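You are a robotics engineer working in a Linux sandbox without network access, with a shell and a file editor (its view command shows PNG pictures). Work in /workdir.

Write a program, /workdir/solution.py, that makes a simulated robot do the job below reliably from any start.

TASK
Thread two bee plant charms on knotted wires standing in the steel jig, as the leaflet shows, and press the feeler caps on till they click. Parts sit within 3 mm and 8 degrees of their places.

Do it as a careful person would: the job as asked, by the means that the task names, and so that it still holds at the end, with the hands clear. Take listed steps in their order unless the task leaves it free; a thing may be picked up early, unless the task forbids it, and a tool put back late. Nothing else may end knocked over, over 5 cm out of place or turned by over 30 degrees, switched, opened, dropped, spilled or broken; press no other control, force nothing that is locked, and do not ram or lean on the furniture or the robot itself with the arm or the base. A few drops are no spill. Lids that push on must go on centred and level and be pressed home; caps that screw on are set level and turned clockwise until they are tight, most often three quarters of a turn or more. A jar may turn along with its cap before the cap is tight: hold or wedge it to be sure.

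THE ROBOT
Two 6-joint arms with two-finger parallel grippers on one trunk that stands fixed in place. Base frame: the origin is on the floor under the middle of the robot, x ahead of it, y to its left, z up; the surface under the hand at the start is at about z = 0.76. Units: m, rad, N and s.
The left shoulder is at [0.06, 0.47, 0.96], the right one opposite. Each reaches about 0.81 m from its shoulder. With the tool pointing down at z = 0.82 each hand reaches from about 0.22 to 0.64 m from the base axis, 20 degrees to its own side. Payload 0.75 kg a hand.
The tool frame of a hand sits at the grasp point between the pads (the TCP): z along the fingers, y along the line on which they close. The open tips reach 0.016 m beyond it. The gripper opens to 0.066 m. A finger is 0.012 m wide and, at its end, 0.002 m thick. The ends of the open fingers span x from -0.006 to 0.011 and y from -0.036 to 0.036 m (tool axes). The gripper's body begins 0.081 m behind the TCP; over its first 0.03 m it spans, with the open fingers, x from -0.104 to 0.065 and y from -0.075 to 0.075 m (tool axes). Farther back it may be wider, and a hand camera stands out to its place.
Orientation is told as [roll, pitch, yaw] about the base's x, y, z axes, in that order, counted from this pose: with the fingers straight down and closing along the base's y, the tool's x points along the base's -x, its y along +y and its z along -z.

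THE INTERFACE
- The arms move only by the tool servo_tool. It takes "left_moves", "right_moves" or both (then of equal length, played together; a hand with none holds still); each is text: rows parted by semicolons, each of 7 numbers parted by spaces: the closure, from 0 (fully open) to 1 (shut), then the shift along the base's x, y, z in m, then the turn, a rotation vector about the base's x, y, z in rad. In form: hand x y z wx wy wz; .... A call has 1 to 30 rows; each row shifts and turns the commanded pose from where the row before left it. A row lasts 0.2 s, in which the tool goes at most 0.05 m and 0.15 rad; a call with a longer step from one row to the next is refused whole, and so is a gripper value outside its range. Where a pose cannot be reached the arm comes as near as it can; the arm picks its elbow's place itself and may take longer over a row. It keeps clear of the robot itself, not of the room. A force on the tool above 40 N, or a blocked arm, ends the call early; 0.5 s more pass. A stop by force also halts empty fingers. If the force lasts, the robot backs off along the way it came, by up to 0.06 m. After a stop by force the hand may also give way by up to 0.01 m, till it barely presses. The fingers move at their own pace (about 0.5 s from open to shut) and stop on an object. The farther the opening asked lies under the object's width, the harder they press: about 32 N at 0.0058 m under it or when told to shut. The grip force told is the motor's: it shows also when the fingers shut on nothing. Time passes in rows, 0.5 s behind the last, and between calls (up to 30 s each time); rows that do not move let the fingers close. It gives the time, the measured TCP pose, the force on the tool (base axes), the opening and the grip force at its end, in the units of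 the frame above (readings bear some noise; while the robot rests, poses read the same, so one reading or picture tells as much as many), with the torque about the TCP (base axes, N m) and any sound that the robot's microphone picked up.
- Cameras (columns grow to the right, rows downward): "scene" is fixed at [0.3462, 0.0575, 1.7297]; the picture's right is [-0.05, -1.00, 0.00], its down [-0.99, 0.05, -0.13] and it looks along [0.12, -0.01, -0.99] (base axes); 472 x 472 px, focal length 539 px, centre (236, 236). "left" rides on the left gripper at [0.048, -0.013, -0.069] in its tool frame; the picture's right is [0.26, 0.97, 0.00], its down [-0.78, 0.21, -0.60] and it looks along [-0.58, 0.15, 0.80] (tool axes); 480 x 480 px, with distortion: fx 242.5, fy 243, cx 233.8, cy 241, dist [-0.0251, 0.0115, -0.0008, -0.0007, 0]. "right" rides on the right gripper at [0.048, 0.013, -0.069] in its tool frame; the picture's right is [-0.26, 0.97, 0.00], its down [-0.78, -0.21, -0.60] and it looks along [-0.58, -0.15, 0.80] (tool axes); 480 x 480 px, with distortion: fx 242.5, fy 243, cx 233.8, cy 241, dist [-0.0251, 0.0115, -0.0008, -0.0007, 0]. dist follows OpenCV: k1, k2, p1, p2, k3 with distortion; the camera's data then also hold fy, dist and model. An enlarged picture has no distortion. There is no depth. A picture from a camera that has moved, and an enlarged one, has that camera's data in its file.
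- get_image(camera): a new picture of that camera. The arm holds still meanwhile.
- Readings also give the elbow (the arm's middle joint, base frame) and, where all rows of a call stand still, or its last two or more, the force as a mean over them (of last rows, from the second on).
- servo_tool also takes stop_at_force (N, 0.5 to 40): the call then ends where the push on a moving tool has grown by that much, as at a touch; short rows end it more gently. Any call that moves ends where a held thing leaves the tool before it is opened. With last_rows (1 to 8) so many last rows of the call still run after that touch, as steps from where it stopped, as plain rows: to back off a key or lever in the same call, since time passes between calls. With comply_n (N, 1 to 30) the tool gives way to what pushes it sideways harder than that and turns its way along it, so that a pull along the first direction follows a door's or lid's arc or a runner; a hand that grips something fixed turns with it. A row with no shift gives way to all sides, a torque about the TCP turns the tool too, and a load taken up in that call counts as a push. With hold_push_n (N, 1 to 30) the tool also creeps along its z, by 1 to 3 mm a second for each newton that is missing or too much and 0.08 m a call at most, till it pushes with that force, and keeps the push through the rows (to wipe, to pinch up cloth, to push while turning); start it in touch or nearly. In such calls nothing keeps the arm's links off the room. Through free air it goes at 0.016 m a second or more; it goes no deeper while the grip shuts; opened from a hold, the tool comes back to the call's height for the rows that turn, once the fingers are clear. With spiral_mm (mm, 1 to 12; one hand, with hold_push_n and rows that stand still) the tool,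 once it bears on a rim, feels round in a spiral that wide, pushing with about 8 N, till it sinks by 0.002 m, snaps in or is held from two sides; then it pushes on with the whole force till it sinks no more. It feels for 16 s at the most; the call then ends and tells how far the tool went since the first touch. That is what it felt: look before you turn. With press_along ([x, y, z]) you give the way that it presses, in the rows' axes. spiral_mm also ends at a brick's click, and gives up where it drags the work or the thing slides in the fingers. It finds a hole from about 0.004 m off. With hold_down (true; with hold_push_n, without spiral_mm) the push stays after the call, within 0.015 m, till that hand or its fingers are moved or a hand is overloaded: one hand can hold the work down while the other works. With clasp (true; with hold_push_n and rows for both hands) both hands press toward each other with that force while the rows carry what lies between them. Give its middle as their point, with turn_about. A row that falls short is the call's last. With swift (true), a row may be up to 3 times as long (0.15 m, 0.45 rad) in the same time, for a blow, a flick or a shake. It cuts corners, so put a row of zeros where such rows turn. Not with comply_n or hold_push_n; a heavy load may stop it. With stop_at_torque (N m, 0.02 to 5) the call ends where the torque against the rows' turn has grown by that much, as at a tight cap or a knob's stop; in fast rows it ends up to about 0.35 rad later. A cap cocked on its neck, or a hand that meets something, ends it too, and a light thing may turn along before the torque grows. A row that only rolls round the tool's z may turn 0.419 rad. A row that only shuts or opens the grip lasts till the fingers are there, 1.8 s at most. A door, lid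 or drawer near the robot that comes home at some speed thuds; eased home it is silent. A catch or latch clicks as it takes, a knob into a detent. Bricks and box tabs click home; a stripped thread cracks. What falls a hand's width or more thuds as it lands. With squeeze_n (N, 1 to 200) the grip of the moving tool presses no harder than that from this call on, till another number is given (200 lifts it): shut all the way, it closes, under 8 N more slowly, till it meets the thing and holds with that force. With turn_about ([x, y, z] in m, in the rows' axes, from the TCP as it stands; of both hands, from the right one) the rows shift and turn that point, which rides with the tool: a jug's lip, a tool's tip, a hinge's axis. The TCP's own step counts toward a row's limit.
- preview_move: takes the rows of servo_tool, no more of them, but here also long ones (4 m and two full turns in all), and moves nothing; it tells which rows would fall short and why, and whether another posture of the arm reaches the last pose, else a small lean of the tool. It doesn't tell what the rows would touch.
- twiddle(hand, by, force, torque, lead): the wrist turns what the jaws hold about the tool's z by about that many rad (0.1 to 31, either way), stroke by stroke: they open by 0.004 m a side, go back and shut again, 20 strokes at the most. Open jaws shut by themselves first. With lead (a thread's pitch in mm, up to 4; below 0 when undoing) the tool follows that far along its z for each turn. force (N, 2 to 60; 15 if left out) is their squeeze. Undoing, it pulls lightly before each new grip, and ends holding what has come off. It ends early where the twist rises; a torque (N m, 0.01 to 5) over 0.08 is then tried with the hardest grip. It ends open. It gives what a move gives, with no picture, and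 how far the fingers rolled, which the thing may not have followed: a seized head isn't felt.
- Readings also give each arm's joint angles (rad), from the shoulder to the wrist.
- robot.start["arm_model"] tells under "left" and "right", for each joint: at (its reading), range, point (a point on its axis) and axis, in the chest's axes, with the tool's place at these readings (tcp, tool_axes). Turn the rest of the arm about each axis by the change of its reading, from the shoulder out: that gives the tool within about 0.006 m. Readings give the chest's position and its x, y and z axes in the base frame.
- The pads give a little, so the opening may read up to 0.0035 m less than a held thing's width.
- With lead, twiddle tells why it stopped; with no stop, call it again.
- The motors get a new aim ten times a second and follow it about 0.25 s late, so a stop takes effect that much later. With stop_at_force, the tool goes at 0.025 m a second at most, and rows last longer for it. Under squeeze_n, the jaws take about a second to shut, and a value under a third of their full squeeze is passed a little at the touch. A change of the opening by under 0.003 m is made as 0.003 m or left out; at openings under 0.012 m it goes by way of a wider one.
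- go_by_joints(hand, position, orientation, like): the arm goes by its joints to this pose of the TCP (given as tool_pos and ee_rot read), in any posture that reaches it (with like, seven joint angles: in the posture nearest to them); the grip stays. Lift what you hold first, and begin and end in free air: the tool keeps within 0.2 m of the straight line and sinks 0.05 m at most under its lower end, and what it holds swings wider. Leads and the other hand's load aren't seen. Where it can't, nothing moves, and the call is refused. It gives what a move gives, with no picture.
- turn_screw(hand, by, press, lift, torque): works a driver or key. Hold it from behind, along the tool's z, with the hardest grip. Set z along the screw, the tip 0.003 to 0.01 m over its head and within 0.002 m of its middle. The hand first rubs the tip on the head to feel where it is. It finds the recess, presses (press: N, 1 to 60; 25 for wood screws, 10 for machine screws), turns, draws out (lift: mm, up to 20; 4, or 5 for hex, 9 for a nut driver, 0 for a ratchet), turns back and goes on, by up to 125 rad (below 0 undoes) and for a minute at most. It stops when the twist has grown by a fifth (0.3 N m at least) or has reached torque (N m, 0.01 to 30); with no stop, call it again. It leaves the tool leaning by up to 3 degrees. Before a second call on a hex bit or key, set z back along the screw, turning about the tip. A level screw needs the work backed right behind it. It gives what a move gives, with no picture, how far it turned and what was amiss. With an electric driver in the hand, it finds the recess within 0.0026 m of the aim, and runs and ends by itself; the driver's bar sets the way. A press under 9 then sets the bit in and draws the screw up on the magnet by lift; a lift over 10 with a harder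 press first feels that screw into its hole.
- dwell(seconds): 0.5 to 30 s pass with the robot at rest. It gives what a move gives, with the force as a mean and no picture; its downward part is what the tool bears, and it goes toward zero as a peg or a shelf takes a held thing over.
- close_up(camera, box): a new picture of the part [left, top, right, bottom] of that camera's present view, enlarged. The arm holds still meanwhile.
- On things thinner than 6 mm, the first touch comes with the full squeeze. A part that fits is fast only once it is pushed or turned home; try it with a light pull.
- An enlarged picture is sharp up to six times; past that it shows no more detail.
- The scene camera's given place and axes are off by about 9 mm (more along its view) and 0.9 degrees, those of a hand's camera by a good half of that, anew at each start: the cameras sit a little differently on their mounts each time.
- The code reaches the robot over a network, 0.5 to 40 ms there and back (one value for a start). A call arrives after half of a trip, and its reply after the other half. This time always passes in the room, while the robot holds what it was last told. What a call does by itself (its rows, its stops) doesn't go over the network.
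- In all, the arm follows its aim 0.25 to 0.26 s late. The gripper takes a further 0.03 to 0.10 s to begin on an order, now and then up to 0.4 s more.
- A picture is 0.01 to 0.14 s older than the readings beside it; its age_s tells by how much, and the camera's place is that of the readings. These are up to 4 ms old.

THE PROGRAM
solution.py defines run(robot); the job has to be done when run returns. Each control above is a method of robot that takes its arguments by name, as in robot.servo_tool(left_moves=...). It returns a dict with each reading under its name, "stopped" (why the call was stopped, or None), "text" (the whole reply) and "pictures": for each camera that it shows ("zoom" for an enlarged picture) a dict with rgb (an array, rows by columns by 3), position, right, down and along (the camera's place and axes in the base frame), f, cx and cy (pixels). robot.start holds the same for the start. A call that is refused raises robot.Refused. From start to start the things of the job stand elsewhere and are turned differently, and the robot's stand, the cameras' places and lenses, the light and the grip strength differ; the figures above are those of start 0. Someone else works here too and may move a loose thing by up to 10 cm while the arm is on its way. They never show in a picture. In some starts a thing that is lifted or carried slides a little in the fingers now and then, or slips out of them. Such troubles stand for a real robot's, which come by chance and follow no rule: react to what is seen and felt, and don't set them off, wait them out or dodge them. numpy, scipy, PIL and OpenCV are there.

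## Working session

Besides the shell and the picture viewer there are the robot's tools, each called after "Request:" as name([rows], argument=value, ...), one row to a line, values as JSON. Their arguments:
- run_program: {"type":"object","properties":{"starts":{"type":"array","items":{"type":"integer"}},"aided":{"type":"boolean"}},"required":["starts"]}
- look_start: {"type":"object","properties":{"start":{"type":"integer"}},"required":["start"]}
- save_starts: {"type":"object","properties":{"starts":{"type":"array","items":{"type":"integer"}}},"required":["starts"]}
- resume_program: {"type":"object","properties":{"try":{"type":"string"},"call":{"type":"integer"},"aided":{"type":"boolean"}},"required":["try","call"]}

Start 0 reads:
clock: 0.0
left_tool_pos: [0.2983, 0.1904, 1.1181]
left_ee_rot: [0.012, 0.009, -0.003]
left_force: [0.3, -0.3, 0.1]
left_torque: [-0.01, 0.01, 0.02]
left_opening: 0.066
left_finger_force: 0.1
left_joint angles: [0.866, 0.058, 0.0, 1.306, 0.0, 1.794, 0.862]
left_elbow: [0.1099, 0.412, 1.2557]
right_tool_pos: [0.3298, -0.1234, 1.0288]
right_ee_rot: [-0.012, 0.011, 0.003]
right_force: [-0.1, 0.7, 0.7]
right_torque: [-0.02, -0.02, 0.02]
right_opening: 0.066
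right_finger_force: 0.2
right_joint angles: [0.909, 0.29, 0.0, 1.288, 0.002, 1.581, 0.904]
right_elbow: [0.148, -0.3568, 1.23]
chest position: [0.0, -0.0001, 0.96]
chest axes: [[1.0, -0.0002, 0.0], [0.0002, 1.0, 0.0], [0.0, 0.0, 1.0]]
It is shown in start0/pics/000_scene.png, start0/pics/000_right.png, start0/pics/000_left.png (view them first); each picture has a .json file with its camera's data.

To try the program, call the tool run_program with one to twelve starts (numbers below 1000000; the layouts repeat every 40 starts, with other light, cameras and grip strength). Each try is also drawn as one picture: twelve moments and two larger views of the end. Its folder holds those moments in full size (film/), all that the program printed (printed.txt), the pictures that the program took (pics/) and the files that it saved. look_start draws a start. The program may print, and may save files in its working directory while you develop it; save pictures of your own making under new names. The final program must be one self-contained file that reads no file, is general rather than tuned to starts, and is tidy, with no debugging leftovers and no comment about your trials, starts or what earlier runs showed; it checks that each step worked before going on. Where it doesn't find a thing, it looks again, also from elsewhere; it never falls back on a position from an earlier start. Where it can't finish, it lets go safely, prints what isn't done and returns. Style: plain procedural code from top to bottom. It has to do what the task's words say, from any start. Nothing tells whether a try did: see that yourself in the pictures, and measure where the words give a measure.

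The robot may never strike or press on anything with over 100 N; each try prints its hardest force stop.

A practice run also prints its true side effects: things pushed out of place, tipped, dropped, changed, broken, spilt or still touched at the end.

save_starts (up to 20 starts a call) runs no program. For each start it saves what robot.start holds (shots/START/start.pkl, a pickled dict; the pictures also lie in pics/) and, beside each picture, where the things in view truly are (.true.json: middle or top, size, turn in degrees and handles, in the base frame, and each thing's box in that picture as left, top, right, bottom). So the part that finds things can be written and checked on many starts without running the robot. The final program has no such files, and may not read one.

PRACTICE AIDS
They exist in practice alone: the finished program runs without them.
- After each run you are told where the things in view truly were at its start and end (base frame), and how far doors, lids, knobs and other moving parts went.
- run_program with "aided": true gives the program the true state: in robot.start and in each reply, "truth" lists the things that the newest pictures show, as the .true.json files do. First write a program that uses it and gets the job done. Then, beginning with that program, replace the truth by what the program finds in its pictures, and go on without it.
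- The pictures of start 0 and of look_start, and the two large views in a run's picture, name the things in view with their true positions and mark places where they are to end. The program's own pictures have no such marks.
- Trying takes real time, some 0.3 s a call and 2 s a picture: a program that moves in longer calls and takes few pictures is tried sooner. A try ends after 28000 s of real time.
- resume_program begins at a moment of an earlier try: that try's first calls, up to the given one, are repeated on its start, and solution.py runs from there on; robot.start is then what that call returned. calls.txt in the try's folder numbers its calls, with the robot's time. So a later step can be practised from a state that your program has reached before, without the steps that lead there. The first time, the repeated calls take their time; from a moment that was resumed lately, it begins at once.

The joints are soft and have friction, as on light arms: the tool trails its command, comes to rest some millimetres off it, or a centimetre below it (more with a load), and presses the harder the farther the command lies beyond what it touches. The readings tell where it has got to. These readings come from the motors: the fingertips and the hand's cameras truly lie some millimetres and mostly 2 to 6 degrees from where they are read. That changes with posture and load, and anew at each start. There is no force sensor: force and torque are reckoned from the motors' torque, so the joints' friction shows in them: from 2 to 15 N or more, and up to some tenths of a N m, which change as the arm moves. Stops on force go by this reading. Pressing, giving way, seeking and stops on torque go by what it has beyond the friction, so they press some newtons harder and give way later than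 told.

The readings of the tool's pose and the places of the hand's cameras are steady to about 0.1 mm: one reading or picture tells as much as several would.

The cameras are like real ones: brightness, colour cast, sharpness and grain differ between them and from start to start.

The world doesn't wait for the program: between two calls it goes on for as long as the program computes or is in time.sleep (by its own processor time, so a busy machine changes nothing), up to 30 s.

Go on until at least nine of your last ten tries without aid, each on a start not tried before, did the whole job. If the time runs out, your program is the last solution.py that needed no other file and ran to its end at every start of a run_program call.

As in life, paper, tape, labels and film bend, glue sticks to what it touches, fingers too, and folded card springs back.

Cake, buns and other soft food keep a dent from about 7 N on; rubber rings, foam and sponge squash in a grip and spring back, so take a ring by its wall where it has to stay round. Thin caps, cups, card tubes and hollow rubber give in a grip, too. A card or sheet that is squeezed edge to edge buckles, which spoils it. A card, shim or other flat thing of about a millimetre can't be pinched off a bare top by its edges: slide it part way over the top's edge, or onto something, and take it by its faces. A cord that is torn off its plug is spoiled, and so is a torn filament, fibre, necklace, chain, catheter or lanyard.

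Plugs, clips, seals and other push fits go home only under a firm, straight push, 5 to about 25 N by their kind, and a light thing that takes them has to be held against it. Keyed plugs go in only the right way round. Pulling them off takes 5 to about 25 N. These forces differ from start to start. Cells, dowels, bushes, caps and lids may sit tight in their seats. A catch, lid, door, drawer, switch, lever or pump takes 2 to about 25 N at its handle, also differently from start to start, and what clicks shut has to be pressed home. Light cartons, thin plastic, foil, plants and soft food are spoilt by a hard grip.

```bash
cd /workdir; ls -laR . | head -50; cat start0/pics/*.json
```

```text
.:
total 16
drwxr-xr-x  4 agent agent 4096 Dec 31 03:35 .
drwxr-xr-x 22 root  root  4096 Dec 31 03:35 ..
drwxr-xr-x  2 agent agent 4096 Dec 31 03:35 pics
drwxr-xr-x  3 agent agent 4096 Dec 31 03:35 start0

./pics:
total 8
drwxr-xr-x 2 agent agent 4096 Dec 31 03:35 .
drwxr-xr-x 4 agent agent 4096 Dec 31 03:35 ..

./start0:
total 12
drwxr-xr-x 3 agent agent 4096 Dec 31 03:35 .
drwxr-xr-x 4 agent agent 4096 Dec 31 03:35 ..
drwxr-xr-x 2 agent agent 4096 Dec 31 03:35 pics

./start0/pics:
total 1084
drwxr-xr-x 2 agent agent   4096 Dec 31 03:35 .
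drwxr-xr-x 3 agent agent   4096 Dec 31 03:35 ..
-rw-r--r-- 1 agent agent    278 Jan  1  1970 000_left.json
-rw-r--r-- 1 agent agent 352320 Jan  1  1970 000_left.png
-rw-r--r-- 1 agent agent    280 Jan  1  1970 000_right.json
-rw-r--r-- 1 agent agent 327564 Jan  1  1970 000_right.png
-rw-r--r-- 1 agent agent    197 Jan  1  1970 000_scene.json
-rw-r--r-- 1 agent agent 402386 Jan  1  1970 000_scene.png
{"position": [0.2518, 0.1778, 1.1887], "right": [-0.2536, 0.9673, 0.0124], "down": [0.7813, 0.1972, 0.5921], "along": [0.5702, 0.1599, -0.8058], "f": 242.5, "cx": 233.8, "cy": 241.0, "fy": 243.0, "dist": [-0.0251, 0.0115, -0.0008, -0.0007, 0], "model": "radial", "age_s": 0.115}{"position": [0.2825, -0.1107, 1.0982], "right": [0.2522, 0.9675, -0.0147], "down": [0.7823, -0.195, 0.5916], "along": [0.5695, -0.1608, -0.8062], "f": 242.5, "cx": 233.8, "cy": 241.0, "fy": 243.0, "dist": [-0.0251, 0.0115, -0.0008, -0.0007, 0], "model": "radial", "age_s": 0.117}{"position": [0.3462, 0.0575, 1.7297], "right": [-0.0544, -0.9985, 0.0], "down": [-0.9907, 0.054, -0.1252], "along": [0.125, -0.0068, -0.9921], "f": 538.6, "cx": 236.0, "cy": 236.0, "age_s": 0.098}
```

View /workdir/start0/pics/000_scene.png

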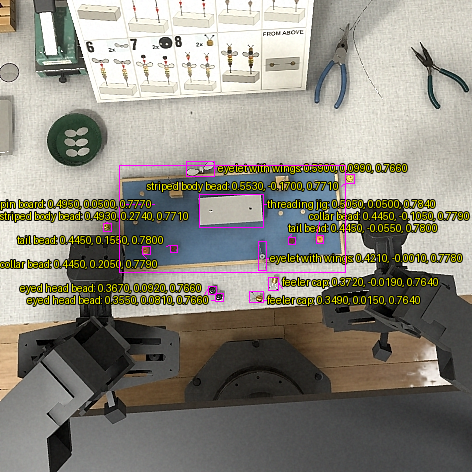

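View /workdir/start0/pics/000_right.png

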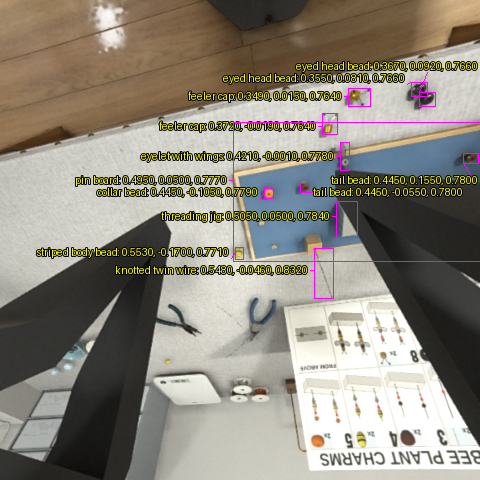

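View /workdir/start0/pics/000_left.png

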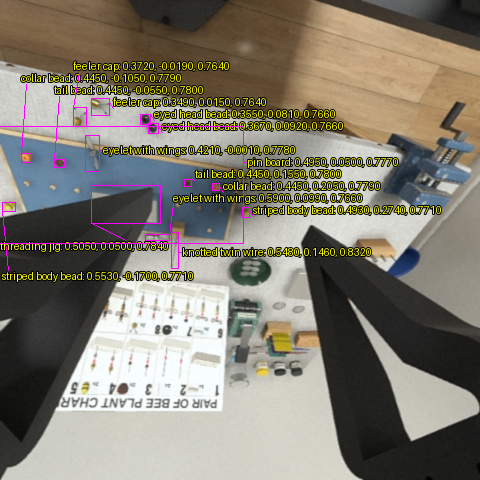

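Request:
save_starts(starts=[0,1,2,3,4,5,6,7,8,9,10,11,12,13,14,15,16,17,18,19])

```text
shots/0: start.pkl, pics/000_scene.true.json, pics/000_right.true.json, pics/000_left.true.json
shots/1: start.pkl, pics/000_scene.true.json, pics/000_right.true.json, pics/000_left.true.json
shots/2: start.pkl, pics/000_scene.true.json, pics/000_right.true.json, pics/000_left.true.json
shots/3: start.pkl, pics/000_scene.true.json, pics/000_right.true.json, pics/000_left.true.json
shots/4: start.pkl, pics/000_scene.true.json, pics/000_right.true.json, pics/000_left.true.json
shots/5: start.pkl, pics/000_scene.true.json, pics/000_right.true.json, pics/000_left.true.json
shots/6: start.pkl, pics/000_scene.true.json, pics/000_right.true.json, pics/000_left.true.json
shots/7: start.pkl, pics/000_scene.true.json, pics/000_right.true.json, pics/000_left.true.json
shots/8: start.pkl, pics/000_scene.true.json, pics/000_right.true.json, pics/000_left.true.json
shots/9: start.pkl, pics/000_scene.true.json, pics/000_right.true.json, pics/000_left.true.json
shots/10: start.pkl, pics/000_scene.true.json, pics/000_right.true.json, pics/000_left.true.json
shots/11: start.pkl, pics/000_scene.true.json, pics/000_right.true.json, pics/000_left.true.json
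shots/12: start.pkl, pics/000_scene.true.json, pics/000_right.true.json, pics/000_left.true.json
shots/13: start.pkl, pics/000_scene.true.json, pics/000_right.true.json, pics/000_left.true.json
shots/14: start.pkl, pics/000_scene.true.json, pics/000_right.true.json, pics/000_left.true.json
shots/15: start.pkl, pics/000_scene.true.json, pics/000_right.true.json, pics/000_left.true.json
shots/16: start.pkl, pics/000_scene.true.json, pics/000_right.true.json, pics/000_left.true.json
shots/17: start.pkl, pics/000_scene.true.json, pics/000_right.true.json, pics/000_left.true.json
shots/18: start.pkl, pics/000_scene.true.json, pics/000_right.true.json, pics/000_left.true.json
shots/19: start.pkl, pics/000_scene.true.json, pics/000_right.true.json, pics/000_left.true.json
```

Request:
look_start(start=1)

```text
clock: 0.0
left_tool_pos: [0.276, 0.0839, 1.064]
left_ee_rot: [0.012, 0.009, -0.003]
left_force: [-0.5, 0.1, -0.4]
left_torque: [0.02, 0.01, -0.04]
left_opening: 0.0659
left_finger_force: 0.1
left_joint angles: [1.059, 0.307, 0.0, 1.143, 0.003, 1.707, 1.056]
left_elbow: [0.1319, 0.341, 1.228]
right_tool_pos: [0.3437, -0.2368, 1.0394]
right_ee_rot: [-0.007, 0.011, 0.004]
right_force: [1.1, -0.6, -0.5]
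right_torque: [0.01, 0.03, 0.0]
right_opening: 0.0659
right_finger_force: 0.1
right_joint angles: [0.686, 0.037, 0.0, 1.597, 0.002, 1.522, 0.682]
right_elbow: [0.1142, -0.425, 1.258]
chest position: [-0.0, -0.0, 0.9601]
chest axes: [[1.0, -0.0002, 0.0], [0.0002, 1.0, 0.0], [0.0, 0.0, 1.0]]
pictures: runs/002_start1/pics/000_scene.png, runs/002_start1/pics/000_right.png, runs/002_start1/pics/000_left.png
```

```bash
cd /workdir; cat shots/0/pics/000_scene.true.json | python3 -m json.tool | tr -d '\n ' | sed 's/{"name/\n{"name/g'; echo; ls shots/0 shots/0/pics; python3 -c "
import pickle
d=pickle.load(open('shots/0/start.pkl','rb'))
for k,v in d.items():
    if k!='pictures': print(k,v)
for k,v in d['pictures'].items():
    print(k,{a:(b if a!='rgb' else b.shape) for a,b in v.items()})
"; nproc; free -g; python3 -V; pip list 2>/dev/null
```

```text
{"time_s":0.0,"things":[
{"name":"knottedtwinwire","centre":[0.548,0.146,0.832],"size":[0.005,0.005,0.121],"yaw":-90.0,"tilt":1,"foot_top_z":[0.772,0.893]},
{"name":"tailbead","centre":[0.445,0.155,0.78],"size":[0.012,0.012,0.01],"yaw":-90.0,"tilt":0,"foot_top_z":[0.775,0.784],"box":[170,245,177,252]},
{"name":"stripedbodybead","centre":[0.553,-0.17,0.771],"size":[0.014,0.014,0.022],"yaw":-106.0,"tilt":0,"foot_top_z":[0.76,0.782],"box":[345,174,354,183]},
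{"name":"collarbead","centre":[0.445,0.205,0.779],"size":[0.014,0.014,0.008],"yaw":-90.0,"tilt":0,"foot_top_z":[0.775,0.783],"box":[142,246,150,254]},
{"name":"eyeletwithwings","centre":[0.421,-0.001,0.778],"size":[0.056,0.009,0.018],"yaw":-169.0,"tilt":3,"foot_top_z":[0.768,0.789],"box":[258,241,266,270]},
{"name":"eyedheadbead","centre":[0.355,0.081,0.766],"size":[0.014,0.014,0.012],"yaw":-43.0,"tilt":0,"foot_top_z":[0.76,0.772],"box":[215,293,223,301]},
{"name":"knottedtwinwire","centre":[0.548,-0.046,0.832],"size":[0.005,0.005,0.121],"yaw":-90.0,"tilt":1,"foot_top_z":[0.772,0.893]},
{"name":"tailbead","centre":[0.445,-0.055,0.78],"size":[0.012,0.012,0.01],"yaw":-90.0,"tilt":0,"foot_top_z":[0.775,0.784],"box":[288,237,295,244]},
{"name":"stripedbodybead","centre":[0.493,0.274,0.771],"size":[0.014,0.014,0.022],"yaw":19.0,"tilt":0,"foot_top_z":[0.76,0.782],"box":[103,223,111,231]},
{"name":"collarbead","centre":[0.445,-0.105,0.779],"size":[0.014,0.014,0.008],"yaw":-90.0,"tilt":0,"foot_top_z":[0.775,0.783],"box":[316,235,323,243]},
{"name":"eyeletwithwings","centre":[0.59,0.099,0.766],"size":[0.056,0.009,0.018],"yaw":-70.0,"tilt":108,"foot_top_z":[0.755,0.776],"box":[186,161,214,176]},
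{"name":"eyedheadbead","centre":[0.367,0.092,0.766],"size":[0.014,0.014,0.012],"yaw":104.0,"tilt":0,"foot_top_z":[0.76,0.772],"box":[208,286,216,294]},
{"name":"feelercap","centre":[0.349,0.015,0.764],"size":[0.02,0.011,0.024],"yaw":159.0,"tilt":105,"foot_top_z":[0.756,0.773],"box":[249,291,263,302]},
{"name":"feelercap","centre":[0.372,-0.019,0.764],"size":[0.02,0.011,0.024],"yaw":-105.0,"tilt":105,"foot_top_z":[0.756,0.773],"box":[268,277,278,290]},
{"name":"threadingjig","centre":[0.505,0.05,0.784],"size":[0.11,0.048,0.028],"yaw":-90.0,"tilt":0,"foot_top_z":[0.77,0.798],"box":[199,194,263,227]},
{"name":"pinboard","centre":[0.495,0.05,0.777],"size":[0.4,0.17,0.034],"yaw":-90.0,"tilt":0,"foot_top_z":[0.76,0.794],"box":[119,165,345,272]}]}
shots/0:
pics
start.pkl

shots/0/pics:
000_left.json
000_left.png
000_left.true.json
000_right.json
000_right.png
000_right.true.json
000_scene.json
000_scene.png
000_scene.true.json
stopped None
text clock: 0.0
left_tool_pos: [0.2983, 0.1904, 1.1181]
left_ee_rot: [0.012, 0.009, -0.003]
left_force: [0.3, -0.3, 0.1]
left_torque: [-0.01, 0.01, 0.02]
left_opening: 0.066
left_finger_force: 0.1
left_joint angles: [0.866, 0.058, 0.0, 1.306, 0.0, 1.794, 0.862]
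left_elbow: [0.1099, 0.412, 1.2557]
right_tool_pos: [0.3298, -0.1234, 1.0288]
right_ee_rot: [-0.012, 0.011, 0.003]
right_force: [-0.1, 0.7, 0.7]
right_torque: [-0.02, -0.02, 0.02]
right_opening: 0.066
right_finger_force: 0.2
right_joint angles: [0.909, 0.29, 0.0, 1.288, 0.002, 1.581, 0.904]
right_elbow: [0.148, -0.3568, 1.23]
chest position: [0.0, -0.0001, 0.96]
chest axes: [[1.0, -0.0002, 0.0], [0.0002, 1.0, 0.0], [0.0, 0.0, 1.0]]
clock 0.0
left_tool_pos [0.2983, 0.1904, 1.1181]
left_ee_rot [0.012, 0.009, -0.003]
left_force [0.3, -0.3, 0.1]
left_torque [-0.01, 0.01, 0.02]
left_opening 0.066
left_finger_force 0.1
left_joint angles [0.866, 0.058, 0.0, 1.306, 0.0, 1.794, 0.862]
left_elbow [0.1099, 0.412, 1.2557]
right_tool_pos [0.3298, -0.1234, 1.0288]
right_ee_rot [-0.012, 0.011, 0.003]
right_force [-0.1, 0.7, 0.7]
right_torque [-0.02, -0.02, 0.02]
right_opening 0.066
right_finger_force 0.2
right_joint angles [0.909, 0.29, 0.0, 1.288, 0.002, 1.581, 0.904]
right_elbow [0.148, -0.3568, 1.23]
chest position [0.0, -0.0001, 0.96]
chest axes [[1.0, -0.0002, 0.0], [0.0002, 1.0, 0.0], [0.0, 0.0, 1.0]]
arm_model {'left': {'at': [0.86499, 0.0576, 0.0, 1.30551, -0.00017, 1.7935, 0.86149], 'range': [[-3.05433, 3.05433], [-1.81514, 1.22173], [0.0, 0.0], [0.03491, 3.10669], [-3.05433, 3.05433], [-1.8326, 2.19911], [-3.05433, 3.05433]], 'point': [[0.06, 0.47, -0.048], [0.06, 0.47, 0.0], [0.06, 0.47, 0.0], [0.1098, 0.4116, 0.2961], [0.2367, 0.2627, 0.3373], [0.3002, 0.1882, 0.3579], [0.2992, 0.1894, 0.2532]], 'axis': [[0.0, 0.0, -1.0], [0.7611, 0.6486, 0.0], [0.0, 0.0, 0.0], [0.7611, 0.6486, 0.0], [-0.6347, 0.7447, -0.2062], [0.7611, 0.6487, 0.0001], [0.0096, -0.0115, 0.9999]], 'slides': [False, False, False, False, False, False, False], 'tcp': [0.2983, 0.1905, 0.1582], 'tool_axes': [[-1.0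, 0.0027, 0.0088], [0.0028, 0.9999, 0.0114], [-0.0088, 0.0115, -0.9999]]}, 'right': {'at': [0.90844, 0.28972, 0.0, 1.28735, 0.0014, 1.58057, 0.90391], 'range': [[-3.05433, 3.05433], [-1.81514, 1.22173], [0.0, 0.0], [0.03491, 3.10669], [-3.05433, 3.05433], [-1.8326, 2.19911], [-3.05433, 3.05433]], 'point': [[0.06, -0.47, -0.0481], [0.06, -0.47, 0.0], [0.06, -0.47, 0.0], [0.1478, -0.3574, 0.2705], [0.2708, -0.1997, 0.2692], [0.3323, -0.1208, 0.2686], [0.3311, -0.1221, 0.1638]], 'axis': [[0.0, 0.0, 1.0], [-0.7886, 0.6149, 0.0], [0.0, 0.0, 0.0], [-0.7886, 0.6149, 0.0], [0.6149, 0.7886, -0.0064], [-0.7886, 0.615, 0.0014], [-0.011, -0.0118, -0.9999]], 'slides': [False, False, False, False, False, False, False], 'tcp': [0.3302, -0.1232, 0.0688], 'tool_axes': [[-0.9999, -0.0038, 0.0103], [-0.0039, 0.9999, -0.0118], [-0.0102, -0.0118, -0.9999]]}}
scene {'position': array([0.3462, 0.0575, 1.7297]), 'right': array([-0.0544, -0.9985,  0.    ]), 'down': array([-0.9907,  0.054 , -0.1252]), 'along': array([ 0.125 , -0.0068, -0.9921]), 'f': 538.6, 'cx': 236.0, 'cy': 236.0, 'age_s': 0.098, 'rgb': (472, 472, 3)}
right {'position': array([ 0.2825, -0.1107,  1.0982]), 'right': array([ 0.2522,  0.9675, -0.0147]), 'down': array([ 0.7823, -0.195 ,  0.5916]), 'along': array([ 0.5695, -0.1608, -0.8062]), 'f': 242.5, 'cx': 233.8, 'cy': 241.0, 'fy': 243.0, 'dist': array([-0.0251,  0.0115, -0.0008, -0.0007,  0.    ]), 'model': 'radial', 'age_s': 0.117, 'rgb': (480, 480, 3)}
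left {'position': array([0.2518, 0.1778, 1.1887]), 'right': array([-0.2536,  0.9673,  0.0124]), 'down': array([0.7813, 0.1972, 0.5921]), 'along': array([ 0.5702,  0.1599, -0.8058]), 'f': 242.5, 'cx': 233.8, 'cy': 241.0, 'fy': 243.0, 'dist': array([-0.0251,  0.0115, -0.0008, -0.0007,  0.    ]), 'model': 'radial', 'age_s': 0.115, 'rgb': (480, 480, 3)}
2
               total        used        free      shared  buff/cache   available
Mem:               3           0           3           0           0           3
Swap:              0           0           0
Python 3.13.15
```

View /workdir/runs/002_start1/pics/000_scene.png

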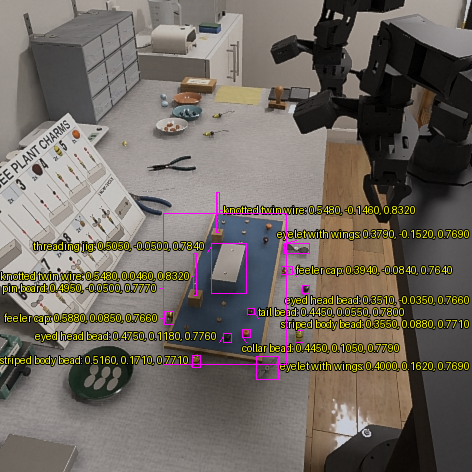

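```bash
cd /workdir; mkdir -p dev; cat > dev/ov.py <<'E'
import pickle,json,numpy as np
from PIL import Image
ims=[]
for s in range(20):
    d=pickle.load(open(f'shots/{s}/start.pkl','rb'))
    ims.append(d['pictures']['scene']['rgb'])
    p=d['pictures']['scene']
    print(s,p['position'],p['along'],p['f'],p['rgb'].shape, d['left_tool_pos'],d['right_tool_pos'],d['chest position'],d['chest axes'][0])
for k in range(2):
    W=Image.new('RGB',(472*4,472*3))
    for i,im in enumerate(ims[k*10:k*10+10]):
        W.paste(Image.fromarray(im).resize((472,472)),(472*(i%4),472*(i//4)))
    W.save(f'dev/ov{k}.png')
for s in range(20):
    T={}
    for c in ('scene','left','right'):
        for t in json.load(open(f'shots/{s}/pics/000_{c}.true.json'))['things']:
            T[(t['name'],tuple(t['centre']))]=t
    print('---',s)
    for k in sorted(T):
        t=T[k]; print('   ',t['name'],t['centre'],t['yaw'],t['tilt'],t['size'] if s==0 or 'board' in t['name'] else '')
E
python3 dev/ov.py | head -220
```

```text
0 [0.3462 0.0575 1.7297] [ 0.125  -0.0068 -0.9921] 538.6 (472, 472, 3) [0.2983, 0.1904, 1.1181] [0.3298, -0.1234, 1.0288] [0.0, -0.0001, 0.96] [1.0, -0.0002, 0.0]
1 [0.361  0.6058 1.3984] [ 0.1373 -0.7723 -0.6203] 463.5 (472, 472, 3) [0.276, 0.0839, 1.064] [0.3437, -0.2368, 1.0394] [-0.0, -0.0, 0.9601] [1.0, -0.0002, 0.0]
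2 [ 0.1137 -0.6205  1.3346] [ 0.4632  0.711  -0.5291] 615.6 (472, 472, 3) [0.3437, 0.08, 1.0288] [0.3083, -0.1712, 1.0881] [-0.0001, -0.0001, 0.96] [1.0, -0.0002, 0.0]
3 [0.1791 0.0053 1.687 ] [ 0.3128 -0.0797 -0.9464] 540.4 (472, 472, 3) [0.3209, 0.1475, 1.0104] [0.3589, -0.2133, 1.0579] [0.0001, -0.0, 0.9599] [1.0, 0.0, 0.0]
4 [0.1244 0.5914 1.4122] [ 0.4992 -0.5932 -0.6315] 609.5 (472, 472, 3) [0.305, 0.1786, 1.081] [0.3399, -0.0936, 1.0117] [0.0002, 0.0001, 0.96] [1.0, -0.0002, 0.0]
5 [ 0.0752 -0.7036  1.1137] [ 0.4621  0.841  -0.2816] 515.7 (472, 472, 3) [0.2729, 0.093, 1.0596] [0.3817, -0.1666, 0.9874] [0.0001, -0.0002, 0.96] [1.0, -0.0002, 0.0]
6 [ 0.2548 -0.6552  1.3477] [ 0.2591  0.775  -0.5764] 495.2 (472, 472, 3) [0.374, 0.1854, 1.0154] [0.3299, -0.124, 0.9875] [-0.0, -0.0, 0.9599] [1.0, 0.0, 0.0]
7 [0.0971 0.6413 1.3393] [ 0.5307 -0.6168 -0.5813] 644.5 (472, 472, 3) [0.3909, 0.2454, 1.0546] [0.3354, -0.1054, 0.987] [0.0, -0.0002, 0.9601] [1.0, -0.0002, 0.0]
8 [ 0.0241 -0.4823  1.8699] [ 0.3647  0.4062 -0.8379] 648.4 (472, 472, 3) [0.3313, 0.1205, 0.9875] [0.3769, -0.1782, 0.9881] [-0.0, 0.0002, 0.9601] [1.0, -0.0002, 0.0]
9 [0.201  0.0344 1.7051] [ 0.3007  0.0081 -0.9537] 581.6 (472, 472, 3) [0.3626, 0.2069, 1.049] [0.3248, -0.1369, 1.0095] [-0.0001, -0.0, 0.96] [1.0, 0.0, 0.0]
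10 [ 0.1468 -0.5876  1.3771] [ 0.4044  0.6486 -0.6448] 582.4 (472, 472, 3) [0.2778, 0.0787, 1.0666] [0.2959, -0.1942, 1.0958] [0.0, 0.0, 0.96] [1.0, 0.0, 0.0]
11 [ 0.3246 -0.4494  1.585 ] [ 0.1497  0.5631 -0.8127] 533.0 (472, 472, 3) [0.351, 0.2268, 1.0394] [0.3393, -0.0932, 0.9874] [-0.0, 0.0001, 0.96] [1.0, 0.0, 0.0]
12 [ 0.1932 -0.0351  1.7017] [ 0.3032 -0.0315 -0.9524] 565.4 (472, 472, 3) [0.316, 0.1585, 1.1014] [0.3875, -0.2187, 1.0099] [0.0001, 0.0001, 0.9601] [1.0, 0.0, 0.0]
13 [0.3252 0.1672 1.6923] [ 0.1438 -0.2373 -0.9607] 455.8 (472, 472, 3) [0.3157, 0.1591, 1.0294] [0.3148, -0.1601, 1.0767] [0.0, 0.0001, 0.9601] [1.0, -0.0002, 0.0]
14 [ 0.1352 -0.6617  1.323 ] [ 0.4203  0.7388 -0.5268] 586.3 (472, 472, 3) [0.3301, 0.1245, 0.9871] [0.3029, -0.1817, 1.088] [0.0001, -0.0001, 0.9599] [1.0, -0.0002, 0.0]
15 [ 0.3313 -0.5703  1.5371] [ 0.1558  0.6086 -0.7781] 528.9 (472, 472, 3) [0.316, 0.1587, 1.0918] [0.311, -0.1678, 1.0827] [0.0, -0.0001, 0.9602] [1.0, -0.0002, 0.0]
16 [0.3349 0.0692 1.7093] [ 0.1211 -0.1263 -0.9846] 459.0 (472, 472, 3) [0.3262, 0.1353, 0.9875] [0.3229, -0.1422, 1.0287] [-0.0002, 0.0002, 0.9602] [1.0, -0.0002, 0.0]
17 [ 0.1754 -0.0171  1.6805] [ 0.3337  0.0309 -0.9422] 558.9 (472, 472, 3) [0.2647, 0.1163, 1.0841] [0.3799, -0.1697, 0.9874] [0.0001, 0.0, 0.9601] [1.0, -0.0002, 0.0]
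18 [ 0.3236 -0.5757  1.5718] [ 0.1627  0.5947 -0.7873] 556.9 (472, 472, 3) [0.3262, 0.1357, 1.0394] [0.3153, -0.1592, 1.0519] [-0.0, 0.0, 0.96] [1.0, -0.0002, 0.0]
19 [0.3076 0.043  1.7292] [ 1.732e-01  5.000e-04 -9.849e-01] 561.7 (472, 472, 3) [0.3239, 0.1398, 1.0276] [0.3368, -0.1026, 0.9874] [0.0001, -0.0001, 0.96] [1.0, 0.0, 0.0]
--- 0
    collar bead [0.445, -0.105, 0.779] -90.0 0 [0.014, 0.014, 0.008]
    collar bead [0.445, 0.205, 0.779] -90.0 0 [0.014, 0.014, 0.008]
    eyed head bead [0.355, 0.081, 0.766] -43.0 0 [0.014, 0.014, 0.012]
    eyed head bead [0.367, 0.092, 0.766] 104.0 0 [0.014, 0.014, 0.012]
    eyelet with wings [0.421, -0.001, 0.778] -169.0 3 [0.056, 0.009, 0.018]
    eyelet with wings [0.59, 0.099, 0.766] -70.0 108 [0.056, 0.009, 0.018]
    feeler cap [0.349, 0.015, 0.764] 159.0 105 [0.02, 0.011, 0.024]
    feeler cap [0.372, -0.019, 0.764] -105.0 105 [0.02, 0.011, 0.024]
    knotted twin wire [0.548, -0.046, 0.832] -90.0 1 [0.005, 0.005, 0.121]
    knotted twin wire [0.548, 0.146, 0.832] -90.0 1 [0.005, 0.005, 0.121]
    pin board [0.495, 0.05, 0.777] -90.0 0 [0.4, 0.17, 0.034]
    striped body bead [0.493, 0.274, 0.771] 19.0 0 [0.014, 0.014, 0.022]
    striped body bead [0.553, -0.17, 0.771] -106.0 0 [0.014, 0.014, 0.022]
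    tail bead [0.445, -0.055, 0.78] -90.0 0 [0.012, 0.012, 0.01]
    tail bead [0.445, 0.155, 0.78] -90.0 0 [0.012, 0.012, 0.01]
    threading jig [0.505, 0.05, 0.784] -90.0 0 [0.11, 0.048, 0.028]
--- 1
    collar bead [0.445, -0.205, 0.779] -90.0 0 
    collar bead [0.445, 0.105, 0.779] -90.0 0 
    eyed head bead [0.351, -0.035, 0.766] 99.0 0 
    eyed head bead [0.475, 0.118, 0.776] 64.0 0 
    eyelet with wings [0.379, -0.152, 0.769] -9.0 0 
    eyelet with wings [0.4, 0.162, 0.769] 57.0 0 
    feeler cap [0.394, -0.084, 0.764] -19.0 105 
    feeler cap [0.588, 0.085, 0.766] -169.0 87 
    knotted twin wire [0.548, -0.146, 0.832] -90.0 1 
    knotted twin wire [0.548, 0.046, 0.832] -90.0 1 
    pin board [0.495, -0.05, 0.777] -90.0 0 [0.4, 0.17, 0.034]
    striped body bead [0.355, 0.088, 0.771] 71.0 0 
    striped body bead [0.516, 0.171, 0.771] 59.0 0 
    tail bead [0.445, -0.155, 0.78] -90.0 0 
    tail bead [0.445, 0.055, 0.78] -90.0 0 
    threading jig [0.505, -0.05, 0.784] -90.0 0 
--- 2
    collar bead [0.445, -0.205, 0.779] -90.0 0 
    collar bead [0.445, 0.105, 0.779] -90.0 0 
    eyed head bead [0.35, -0.021, 0.766] 126.0 0 
    eyed head bead [0.392, 0.026, 0.766] 145.0 0 
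    eyelet with wings [0.363, -0.071, 0.769] 65.0 0 
    eyelet with wings [0.398, -0.064, 0.764] -100.0 111 
    feeler cap [0.372, 0.075, 0.764] 50.0 105 
    feeler cap [0.378, -0.169, 0.764] -67.0 105 
    knotted twin wire [0.548, -0.146, 0.832] -90.0 1 
    knotted twin wire [0.548, 0.046, 0.832] -90.0 1 
    pin board [0.495, -0.05, 0.777] -90.0 0 [0.4, 0.17, 0.034]
    striped body bead [0.385, 0.134, 0.771] 68.0 0 
    striped body bead [0.589, -0.18, 0.771] 64.0 0 
    tail bead [0.445, -0.155, 0.78] -90.0 0 
    tail bead [0.445, 0.055, 0.78] -90.0 0 
    threading jig [0.505, -0.05, 0.784] -90.0 0 
--- 3
    collar bead [0.445, -0.205, 0.779] -90.0 0 
    collar bead [0.445, 0.105, 0.779] -90.0 0 
    eyed head bead [0.355, -0.002, 0.766] -85.0 99 
    eyed head bead [0.512, -0.188, 0.776] -39.0 0 
    eyelet with wings [0.363, 0.069, 0.769] 67.0 0 
    eyelet with wings [0.387, -0.109, 0.764] -36.0 90 
    feeler cap [0.49, 0.05, 0.774] 111.0 105 
    feeler cap [0.531, -0.239, 0.774] -80.0 107 
    knotted twin wire [0.548, -0.146, 0.832] -90.0 1 
    pin board [0.495, -0.05, 0.777] -90.0 0 [0.4, 0.17, 0.034]
    striped body bead [0.394, 0.065, 0.767] 104.0 85 
    striped body bead [0.485, -0.236, 0.781] -147.0 0 
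    tail bead [0.445, -0.155, 0.78] -90.0 0 
    tail bead [0.445, 0.055, 0.78] -90.0 0 
    threading jig [0.505, -0.05, 0.784] -90.0 0 Traceback (most recent call last):
  File "/workdir/dev/ov.py", line 21, in <module>
    t=T[k]; print('   ',t['name'],t['centre'],t['yaw'],t['tilt'],t['size'] if s==0 or 'board' in t['name'] else '')
                                              ~^^^^^^^
KeyError: 'yaw'
```

```bash
cd /workdir; sed -i "s/t\['yaw'\],t\['tilt'\]/t.get('yaw'),t.get('tilt'),[x for x in t if x not in ('name','centre','size','yaw','tilt','foot_top_z','box')]/" dev/ov.py; python3 dev/ov.py | tail -n +70 | grep -v -e 'tail bead \[0.445' -e 'collar bead \[0.445' -e 'knotted twin wire \[0.548' -e 'pin board \[0.495'
```

```text
    threading jig [0.505, -0.05, 0.784] -90.0 0 [] 
--- 3
    eyed head bead [0.355, -0.002, 0.766] -85.0 99 [] 
    eyed head bead [0.512, -0.188, 0.776] -39.0 0 [] 
    eyelet with wings [0.363, 0.069, 0.769] 67.0 0 [] 
    eyelet with wings [0.387, -0.109, 0.764] -36.0 90 [] 
    feeler cap [0.49, 0.05, 0.774] 111.0 105 [] 
    feeler cap [0.531, -0.239, 0.774] -80.0 107 [] 
    striped body bead [0.394, 0.065, 0.767] 104.0 85 [] 
    striped body bead [0.485, -0.236, 0.781] -147.0 0 [] 
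    threading jig [0.505, -0.05, 0.784] -90.0 0 [] 
    vise jaw [0.329, 0.47, 0.824] None None ['moves', 'axis', 'now', 'shut_open'] 
--- 4
    eyed head bead [0.364, -0.005, 0.766] 176.0 0 [] 
    eyed head bead [0.598, 0.081, 0.766] 22.0 180 [] 
    eyelet with wings [0.396, 0.047, 0.764] 74.0 90 [] 
    eyelet with wings [0.431, -0.176, 0.769] -138.0 0 [] 
    feeler cap [0.359, 0.154, 0.764] 147.0 105 [] 
    feeler cap [0.416, -0.021, 0.774] -75.0 113 [] 
    striped body bead [0.42, 0.272, 0.767] -5.0 95 [] 
    striped body bead [0.503, -0.205, 0.771] 179.0 0 [] 
    threading jig [0.505, 0.05, 0.784] -90.0 0 [] 
--- 5
    eyed head bead [0.403, 0.186, 0.766] 58.0 0 [] 
    eyed head bead [0.521, -0.214, 0.776] 139.0 0 [] 
    eyelet with wings [0.439, -0.266, 0.769] -171.0 0 [] 
    eyelet with wings [0.563, -0.022, 0.779] -70.0 0 [] 
    feeler cap [0.346, -0.025, 0.764] -171.0 105 [] 
    feeler cap [0.526, 0.162, 0.764] -134.0 105 [] 
    striped body bead [0.475, -0.173, 0.781] -168.0 0 [] 
    striped body bead [0.571, 0.074, 0.781] 80.0 0 [] 
    threading jig [0.505, -0.05, 0.784] -90.0 0 [] 
--- 6
    eyed head bead [0.364, -0.053, 0.766] 142.0 0 [] 
    eyed head bead [0.44, -0.098, 0.776] 66.0 0 [] 
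    eyelet with wings [0.4, -0.025, 0.765] -76.0 111 [] 
    eyelet with wings [0.591, 0.084, 0.764] -87.0 90 [] 
    feeler cap [0.569, 0.185, 0.764] 144.0 105 [] 
    feeler cap [0.571, -0.098, 0.774] -142.0 105 [] 
    striped body bead [0.384, -0.235, 0.771] 18.0 0 [] 
    striped body bead [0.411, -0.188, 0.78] 70.0 0 [] 
    threading jig [0.505, -0.05, 0.784] -90.0 0 [] 
--- 7
    eyed head bead [0.358, 0.022, 0.766] 98.0 81 [] 
    eyed head bead [0.39, 0.102, 0.766] -56.0 0 [] 
    eyelet with wings [0.367, 0.256, 0.769] 53.0 0 [] 
    eyelet with wings [0.591, -0.109, 0.766] -49.0 101 [] 
    feeler cap [0.358, 0.063, 0.764] 147.0 105 [] 
    feeler cap [0.404, -0.036, 0.767] 38.0 83 [] 
    striped body bead [0.384, 0.166, 0.771] 18.0 0 [] 
    striped body bead [0.56, 0.082, 0.781] 64.0 0 [] 
    threading jig [0.505, 0.05, 0.784] -90.0 0 [] 
--- 8
    eyed head bead [0.347, -0.132, 0.766] 80.0 0 [] 
    eyed head bead [0.38, 0.11, 0.766] 65.0 0 [] 
    eyelet with wings [0.416, 0.182, 0.769] -46.0 0 [] 
    eyelet with wings [0.426, -0.04, 0.779] -155.0 1 [] 
    feeler cap [0.354, 0.061, 0.764] 153.0 105 [] 
    feeler cap [0.376, -0.09, 0.764] 80.0 105 [] 
    striped body bead [0.479, -0.195, 0.781] 132.0 0 [] 
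    striped body bead [0.593, 0.014, 0.767] 70.0 85 [] 
    threading jig [0.505, -0.05, 0.784] -90.0 0 [] 
--- 9
    eyed head bead [0.462, -0.196, 0.766] -151.0 0 [] 
    eyed head bead [0.563, 0.036, 0.776] 29.0 0 [] 
    eyelet with wings [0.495, 0.242, 0.774] -98.0 90 [] 
    eyelet with wings [0.561, 0.219, 0.774] -40.0 90 [] 
    feeler cap [0.365, -0.076, 0.764] -59.0 105 [] 
    feeler cap [0.59, -0.104, 0.767] -5.0 80 [] 
    striped body bead [0.356, 0.057, 0.771] 178.0 0 [] 
    striped body bead [0.564, -0.162, 0.771] 100.0 0 [] 
    threading jig [0.505, 0.05, 0.784] -90.0 0 [] 
--- 10
    eyed head bead [0.526, -0.207, 0.776] 50.0 0 [] 
    eyed head bead [0.53, 0.193, 0.766] 40.0 0 [] 
    eyelet with wings [0.38, -0.04, 0.764] -38.0 116 [] 
    eyelet with wings [0.386, 0.104, 0.764] -33.0 90 [] 
    feeler cap [0.362, -0.23, 0.764] 168.0 105 [] 
    feeler cap [0.399, 0.023, 0.766] 98.0 87 [] 
    striped body bead [0.563, 0.01, 0.781] 119.0 0 [] 
    striped body bead [0.57, -0.068, 0.781] -11.0 0 [] 
    threading jig [0.505, -0.05, 0.784] -90.0 0 [] 
--- 11
    eyed head bead [0.52, -0.178, 0.766] -84.0 0 [] 
    eyed head bead [0.62, -0.159, 0.766] -131.0 0 [] 
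    eyelet with wings [0.419, 0.141, 0.779] -95.0 0 [] 
    eyelet with wings [0.571, 0.027, 0.778] -109.0 2 [] 
    feeler cap [0.405, -0.015, 0.767] 47.0 79 [] 
    feeler cap [0.418, -0.188, 0.764] -108.0 105 [] 
    striped body bead [0.534, 0.24, 0.781] 106.0 0 [] 
    striped body bead [0.591, 0.186, 0.767] -97.0 93 [] 
    threading jig [0.505, 0.05, 0.784] -90.0 0 [] 
--- 12
    eyed head bead [0.375, -0.108, 0.766] -145.0 0 [] 
    eyed head bead [0.421, -0.039, 0.776] 9.0 0 [] 
    eyelet with wings [0.486, -0.28, 0.764] -130.0 116 [] 
    eyelet with wings [0.572, -0.024, 0.778] 143.0 18 [] 
    feeler cap [0.401, 0.157, 0.764] -168.0 105 [] 
    feeler cap [0.425, -0.288, 0.764] 70.0 105 [] 
    striped body bead [0.515, 0.121, 0.781] 36.0 0 [] 
    striped body bead [0.561, 0.094, 0.781] 120.0 0 [] 
    threading jig [0.505, -0.05, 0.784] -90.0 0 [] 
--- 13
    eyed head bead [0.379, -0.141, 0.766] 171.0 0 [] 
    eyed head bead [0.564, -0.048, 0.776] 115.0 0 [] 
    eyelet with wings [0.349, -0.052, 0.769] -74.0 0 [] 
    eyelet with wings [0.403, 0.008, 0.774] -167.0 19 [] 
    feeler cap [0.381, 0.184, 0.764] 159.0 105 [] 
    feeler cap [0.563, -0.113, 0.774] 3.0 105 [] 
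    striped body bead [0.455, 0.207, 0.771] 88.0 0 [] 
    striped body bead [0.557, -0.263, 0.767] 28.0 85 [] 
    threading jig [0.505, -0.05, 0.784] -90.0 0 [] 
--- 14
    eyed head bead [0.432, 0.134, 0.776] 6.0 0 [] 
    eyed head bead [0.452, -0.278, 0.766] -179.0 0 [] 
    eyelet with wings [0.382, -0.103, 0.769] -162.0 0 [] 
    eyelet with wings [0.398, 0.176, 0.769] 135.0 0 [] 
    feeler cap [0.528, -0.278, 0.764] 150.0 105 [] 
    feeler cap [0.589, -0.191, 0.766] -50.0 86 [] 
    striped body bead [0.386, -0.143, 0.771] 110.0 0 [] 
    striped body bead [0.566, 0.018, 0.781] 60.0 0 [] 
    threading jig [0.505, -0.05, 0.784] -90.0 0 [] 
--- 15
    eyed head bead [0.392, 0.02, 0.766] 95.0 0 [] 
    eyed head bead [0.395, -0.163, 0.766] 135.0 0 [] 
    eyelet with wings [0.362, -0.253, 0.769] 60.0 0 [] 
    eyelet with wings [0.424, -0.05, 0.778] 14.0 20 [] 
    feeler cap [0.429, 0.156, 0.767] -39.0 83 [] 
    feeler cap [0.574, -0.069, 0.774] 133.0 112 [] 
    striped body bead [0.351, -0.142, 0.771] 148.0 0 [] 
    striped body bead [0.366, -0.068, 0.771] 30.0 0 [] 
    threading jig [0.505, -0.05, 0.784] -90.0 0 [] 
--- 16
    eyed head bead [0.349, -0.214, 0.766] 147.0 0 [] 
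    eyed head bead [0.45, -0.04, 0.776] 124.0 0 [] 
    eyelet with wings [0.369, -0.091, 0.769] -109.0 0 [] 
    eyelet with wings [0.591, -0.088, 0.765] -77.0 110 [] 
    feeler cap [0.381, 0.055, 0.764] -158.0 105 [] 
    feeler cap [0.574, 0.169, 0.764] -45.0 105 [] 
    striped body bead [0.383, 0.1, 0.771] -10.0 0 [] 
    striped body bead [0.384, 0.142, 0.771] 160.0 0 [] 
    threading jig [0.505, -0.05, 0.784] -90.0 0 [] 
--- 17
    eyed head bead [0.345, 0.041, 0.766] -14.0 0 [] 
    eyed head bead [0.381, -0.155, 0.766] -118.0 0 [] 
    eyelet with wings [0.401, -0.214, 0.764] -40.0 90 [] 
    eyelet with wings [0.447, 0.21, 0.767] -39.0 102 [] 
    feeler cap [0.393, -0.093, 0.764] -22.0 105 [] 
    feeler cap [0.4, 0.013, 0.764] -29.0 105 [] 
    striped body bead [0.561, 0.249, 0.771] -115.0 0 [] 
    striped body bead [0.603, -0.132, 0.767] -74.0 95 [] 
    threading jig [0.505, 0.0, 0.784] -90.0 0 [] 
--- 18
    eyed head bead [0.371, -0.248, 0.766] -62.0 0 [] 
    eyed head bead [0.433, -0.026, 0.776] 12.0 0 [] 
    eyelet with wings [0.354, -0.074, 0.769] -120.0 0 [] 
    eyelet with wings [0.478, -0.286, 0.769] 158.0 0 [] 
    feeler cap [0.481, 0.089, 0.774] -151.0 105 [] 
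    feeler cap [0.586, 0.075, 0.767] -52.0 83 [] 
    striped body bead [0.579, -0.178, 0.78] -162.0 0 [] 
    striped body bead [0.603, -0.238, 0.767] 95.0 95 [] 
    threading jig [0.505, -0.05, 0.784] -90.0 0 [] 
--- 19
    eyed head bead [0.445, 0.116, 0.776] 136.0 0 [] 
    eyed head bead [0.497, 0.263, 0.766] 33.0 0 [] 
    eyelet with wings [0.401, 0.052, 0.766] 64.0 106 [] 
    eyelet with wings [0.551, 0.246, 0.777] 92.0 14 [] 
    feeler cap [0.417, -0.139, 0.774] 1.0 110 [] 
    feeler cap [0.555, -0.082, 0.774] -113.0 105 [] 
    striped body bead [0.53, -0.18, 0.771] 127.0 0 [] 
    striped body bead [0.591, 0.154, 0.767] 56.0 109 [] 
    threading jig [0.505, 0.05, 0.784] -90.0 0 [] 
```

View /workdir/dev/ov0.png

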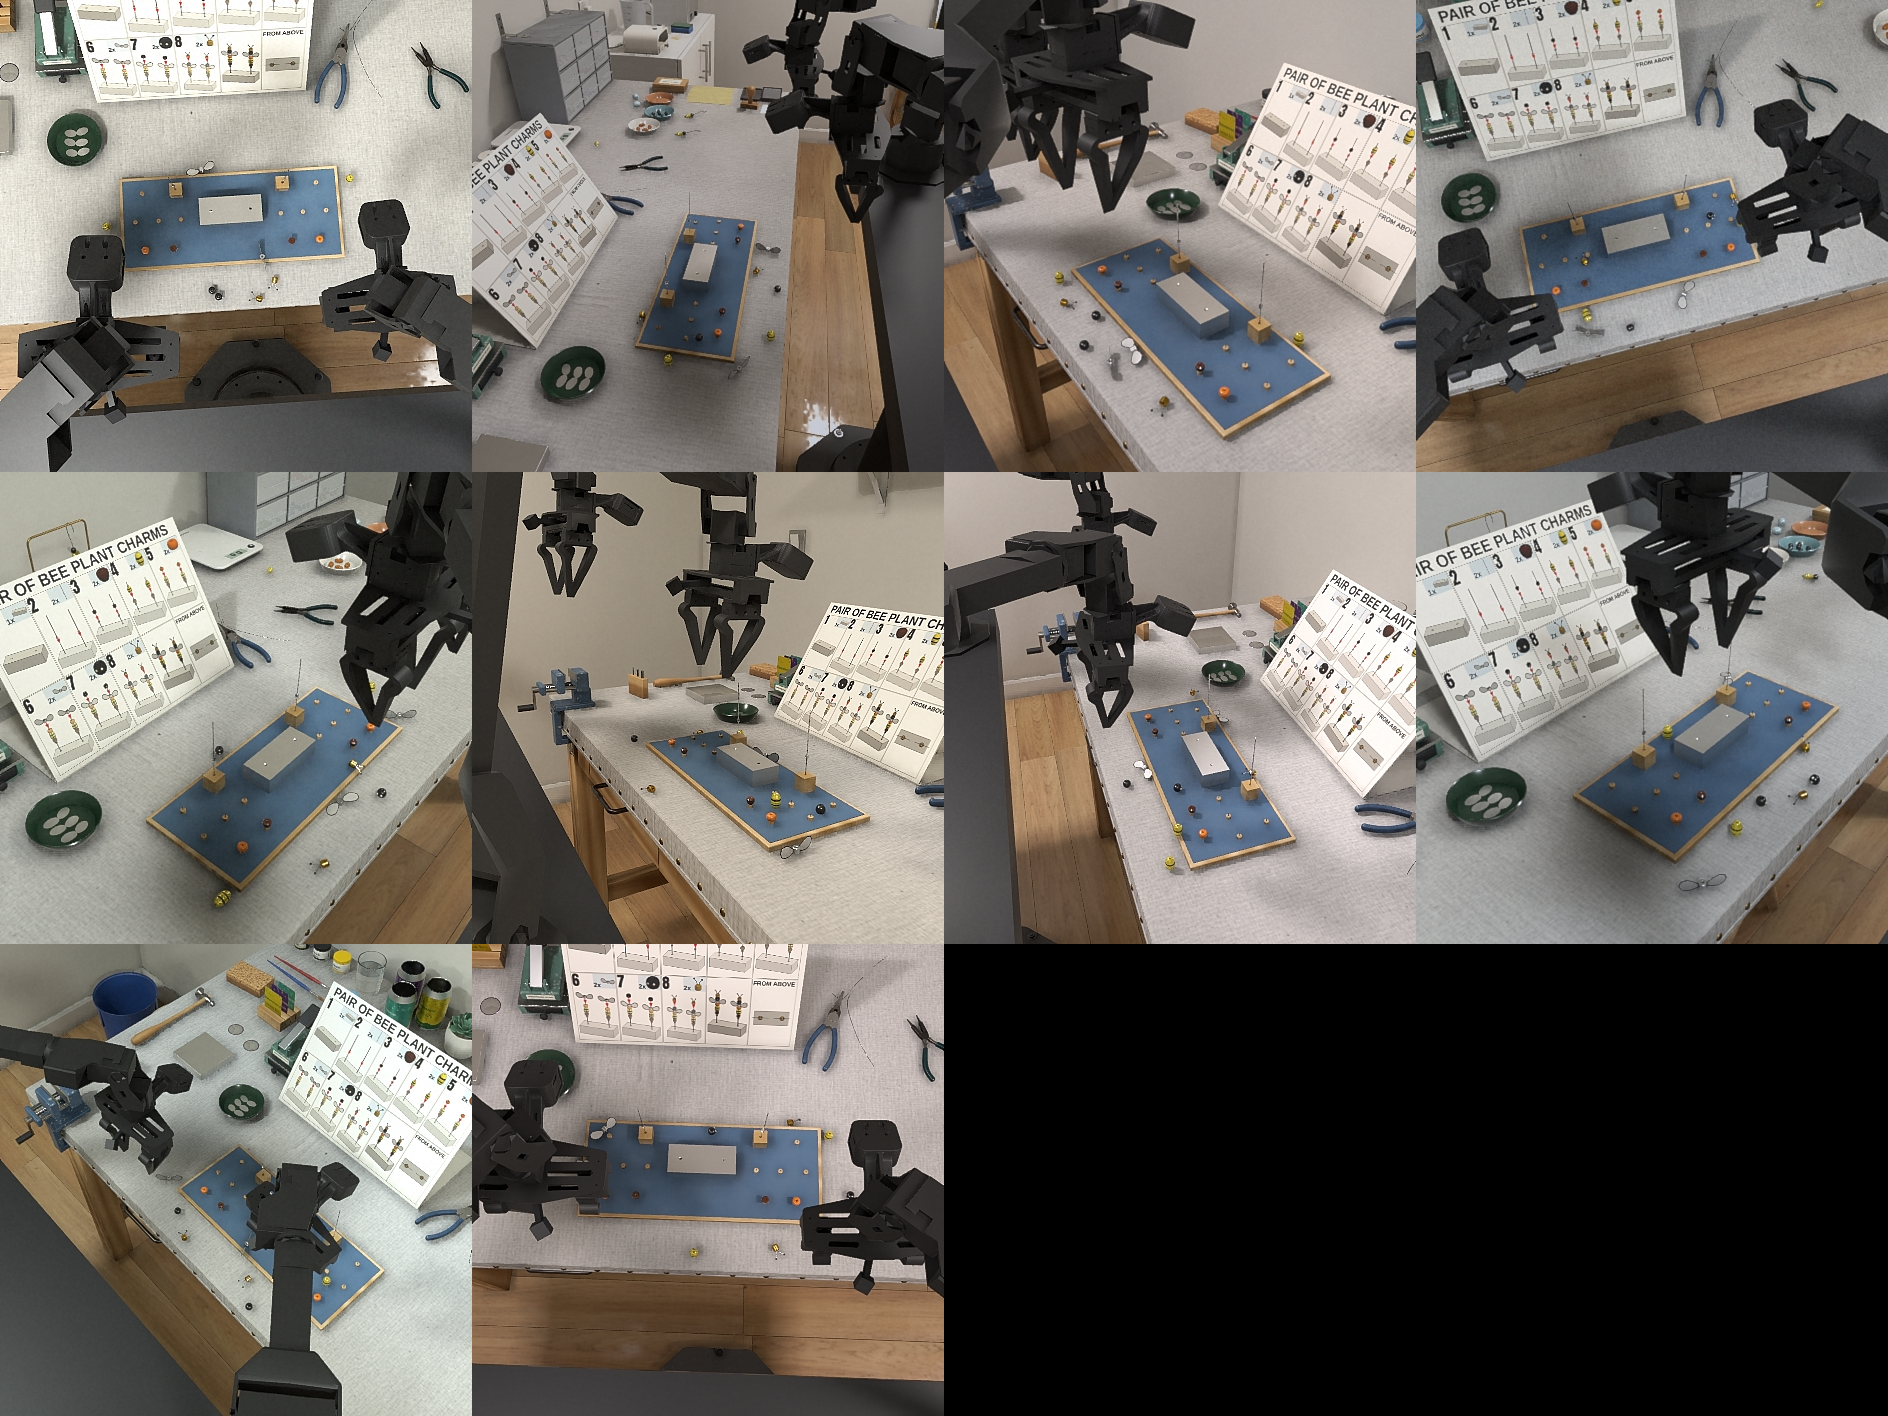

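```bash
cd /workdir; cat > solution.py <<'E'
import numpy as np
from PIL import Image
def run(robot):
    def cu(cam,box,name):
        r=robot.close_up(camera=cam,box=box)
        p=r['pictures']['zoom']
        print(name,{k:(v if k!='rgb' else v.shape) for k,v in p.items()}, list(r['pictures']), r['text'][:300])
        Image.fromarray(p['rgb']).save(name+'.png')
    cu('right',[280,290,480,480],'leaf_r')
    cu('left',[40,250,240,450],'leaf_l')
    cu('scene',[70,0,200,130],'leaf_s1')
    cu('scene',[190,0,320,130],'leaf_s2')
    cu('scene',[200,240,290,330],'parts')
    r=robot.get_image(camera='left'); print(r['text']); print(r.keys())
    print(dir(robot))
E
```

```text
(no output)
```

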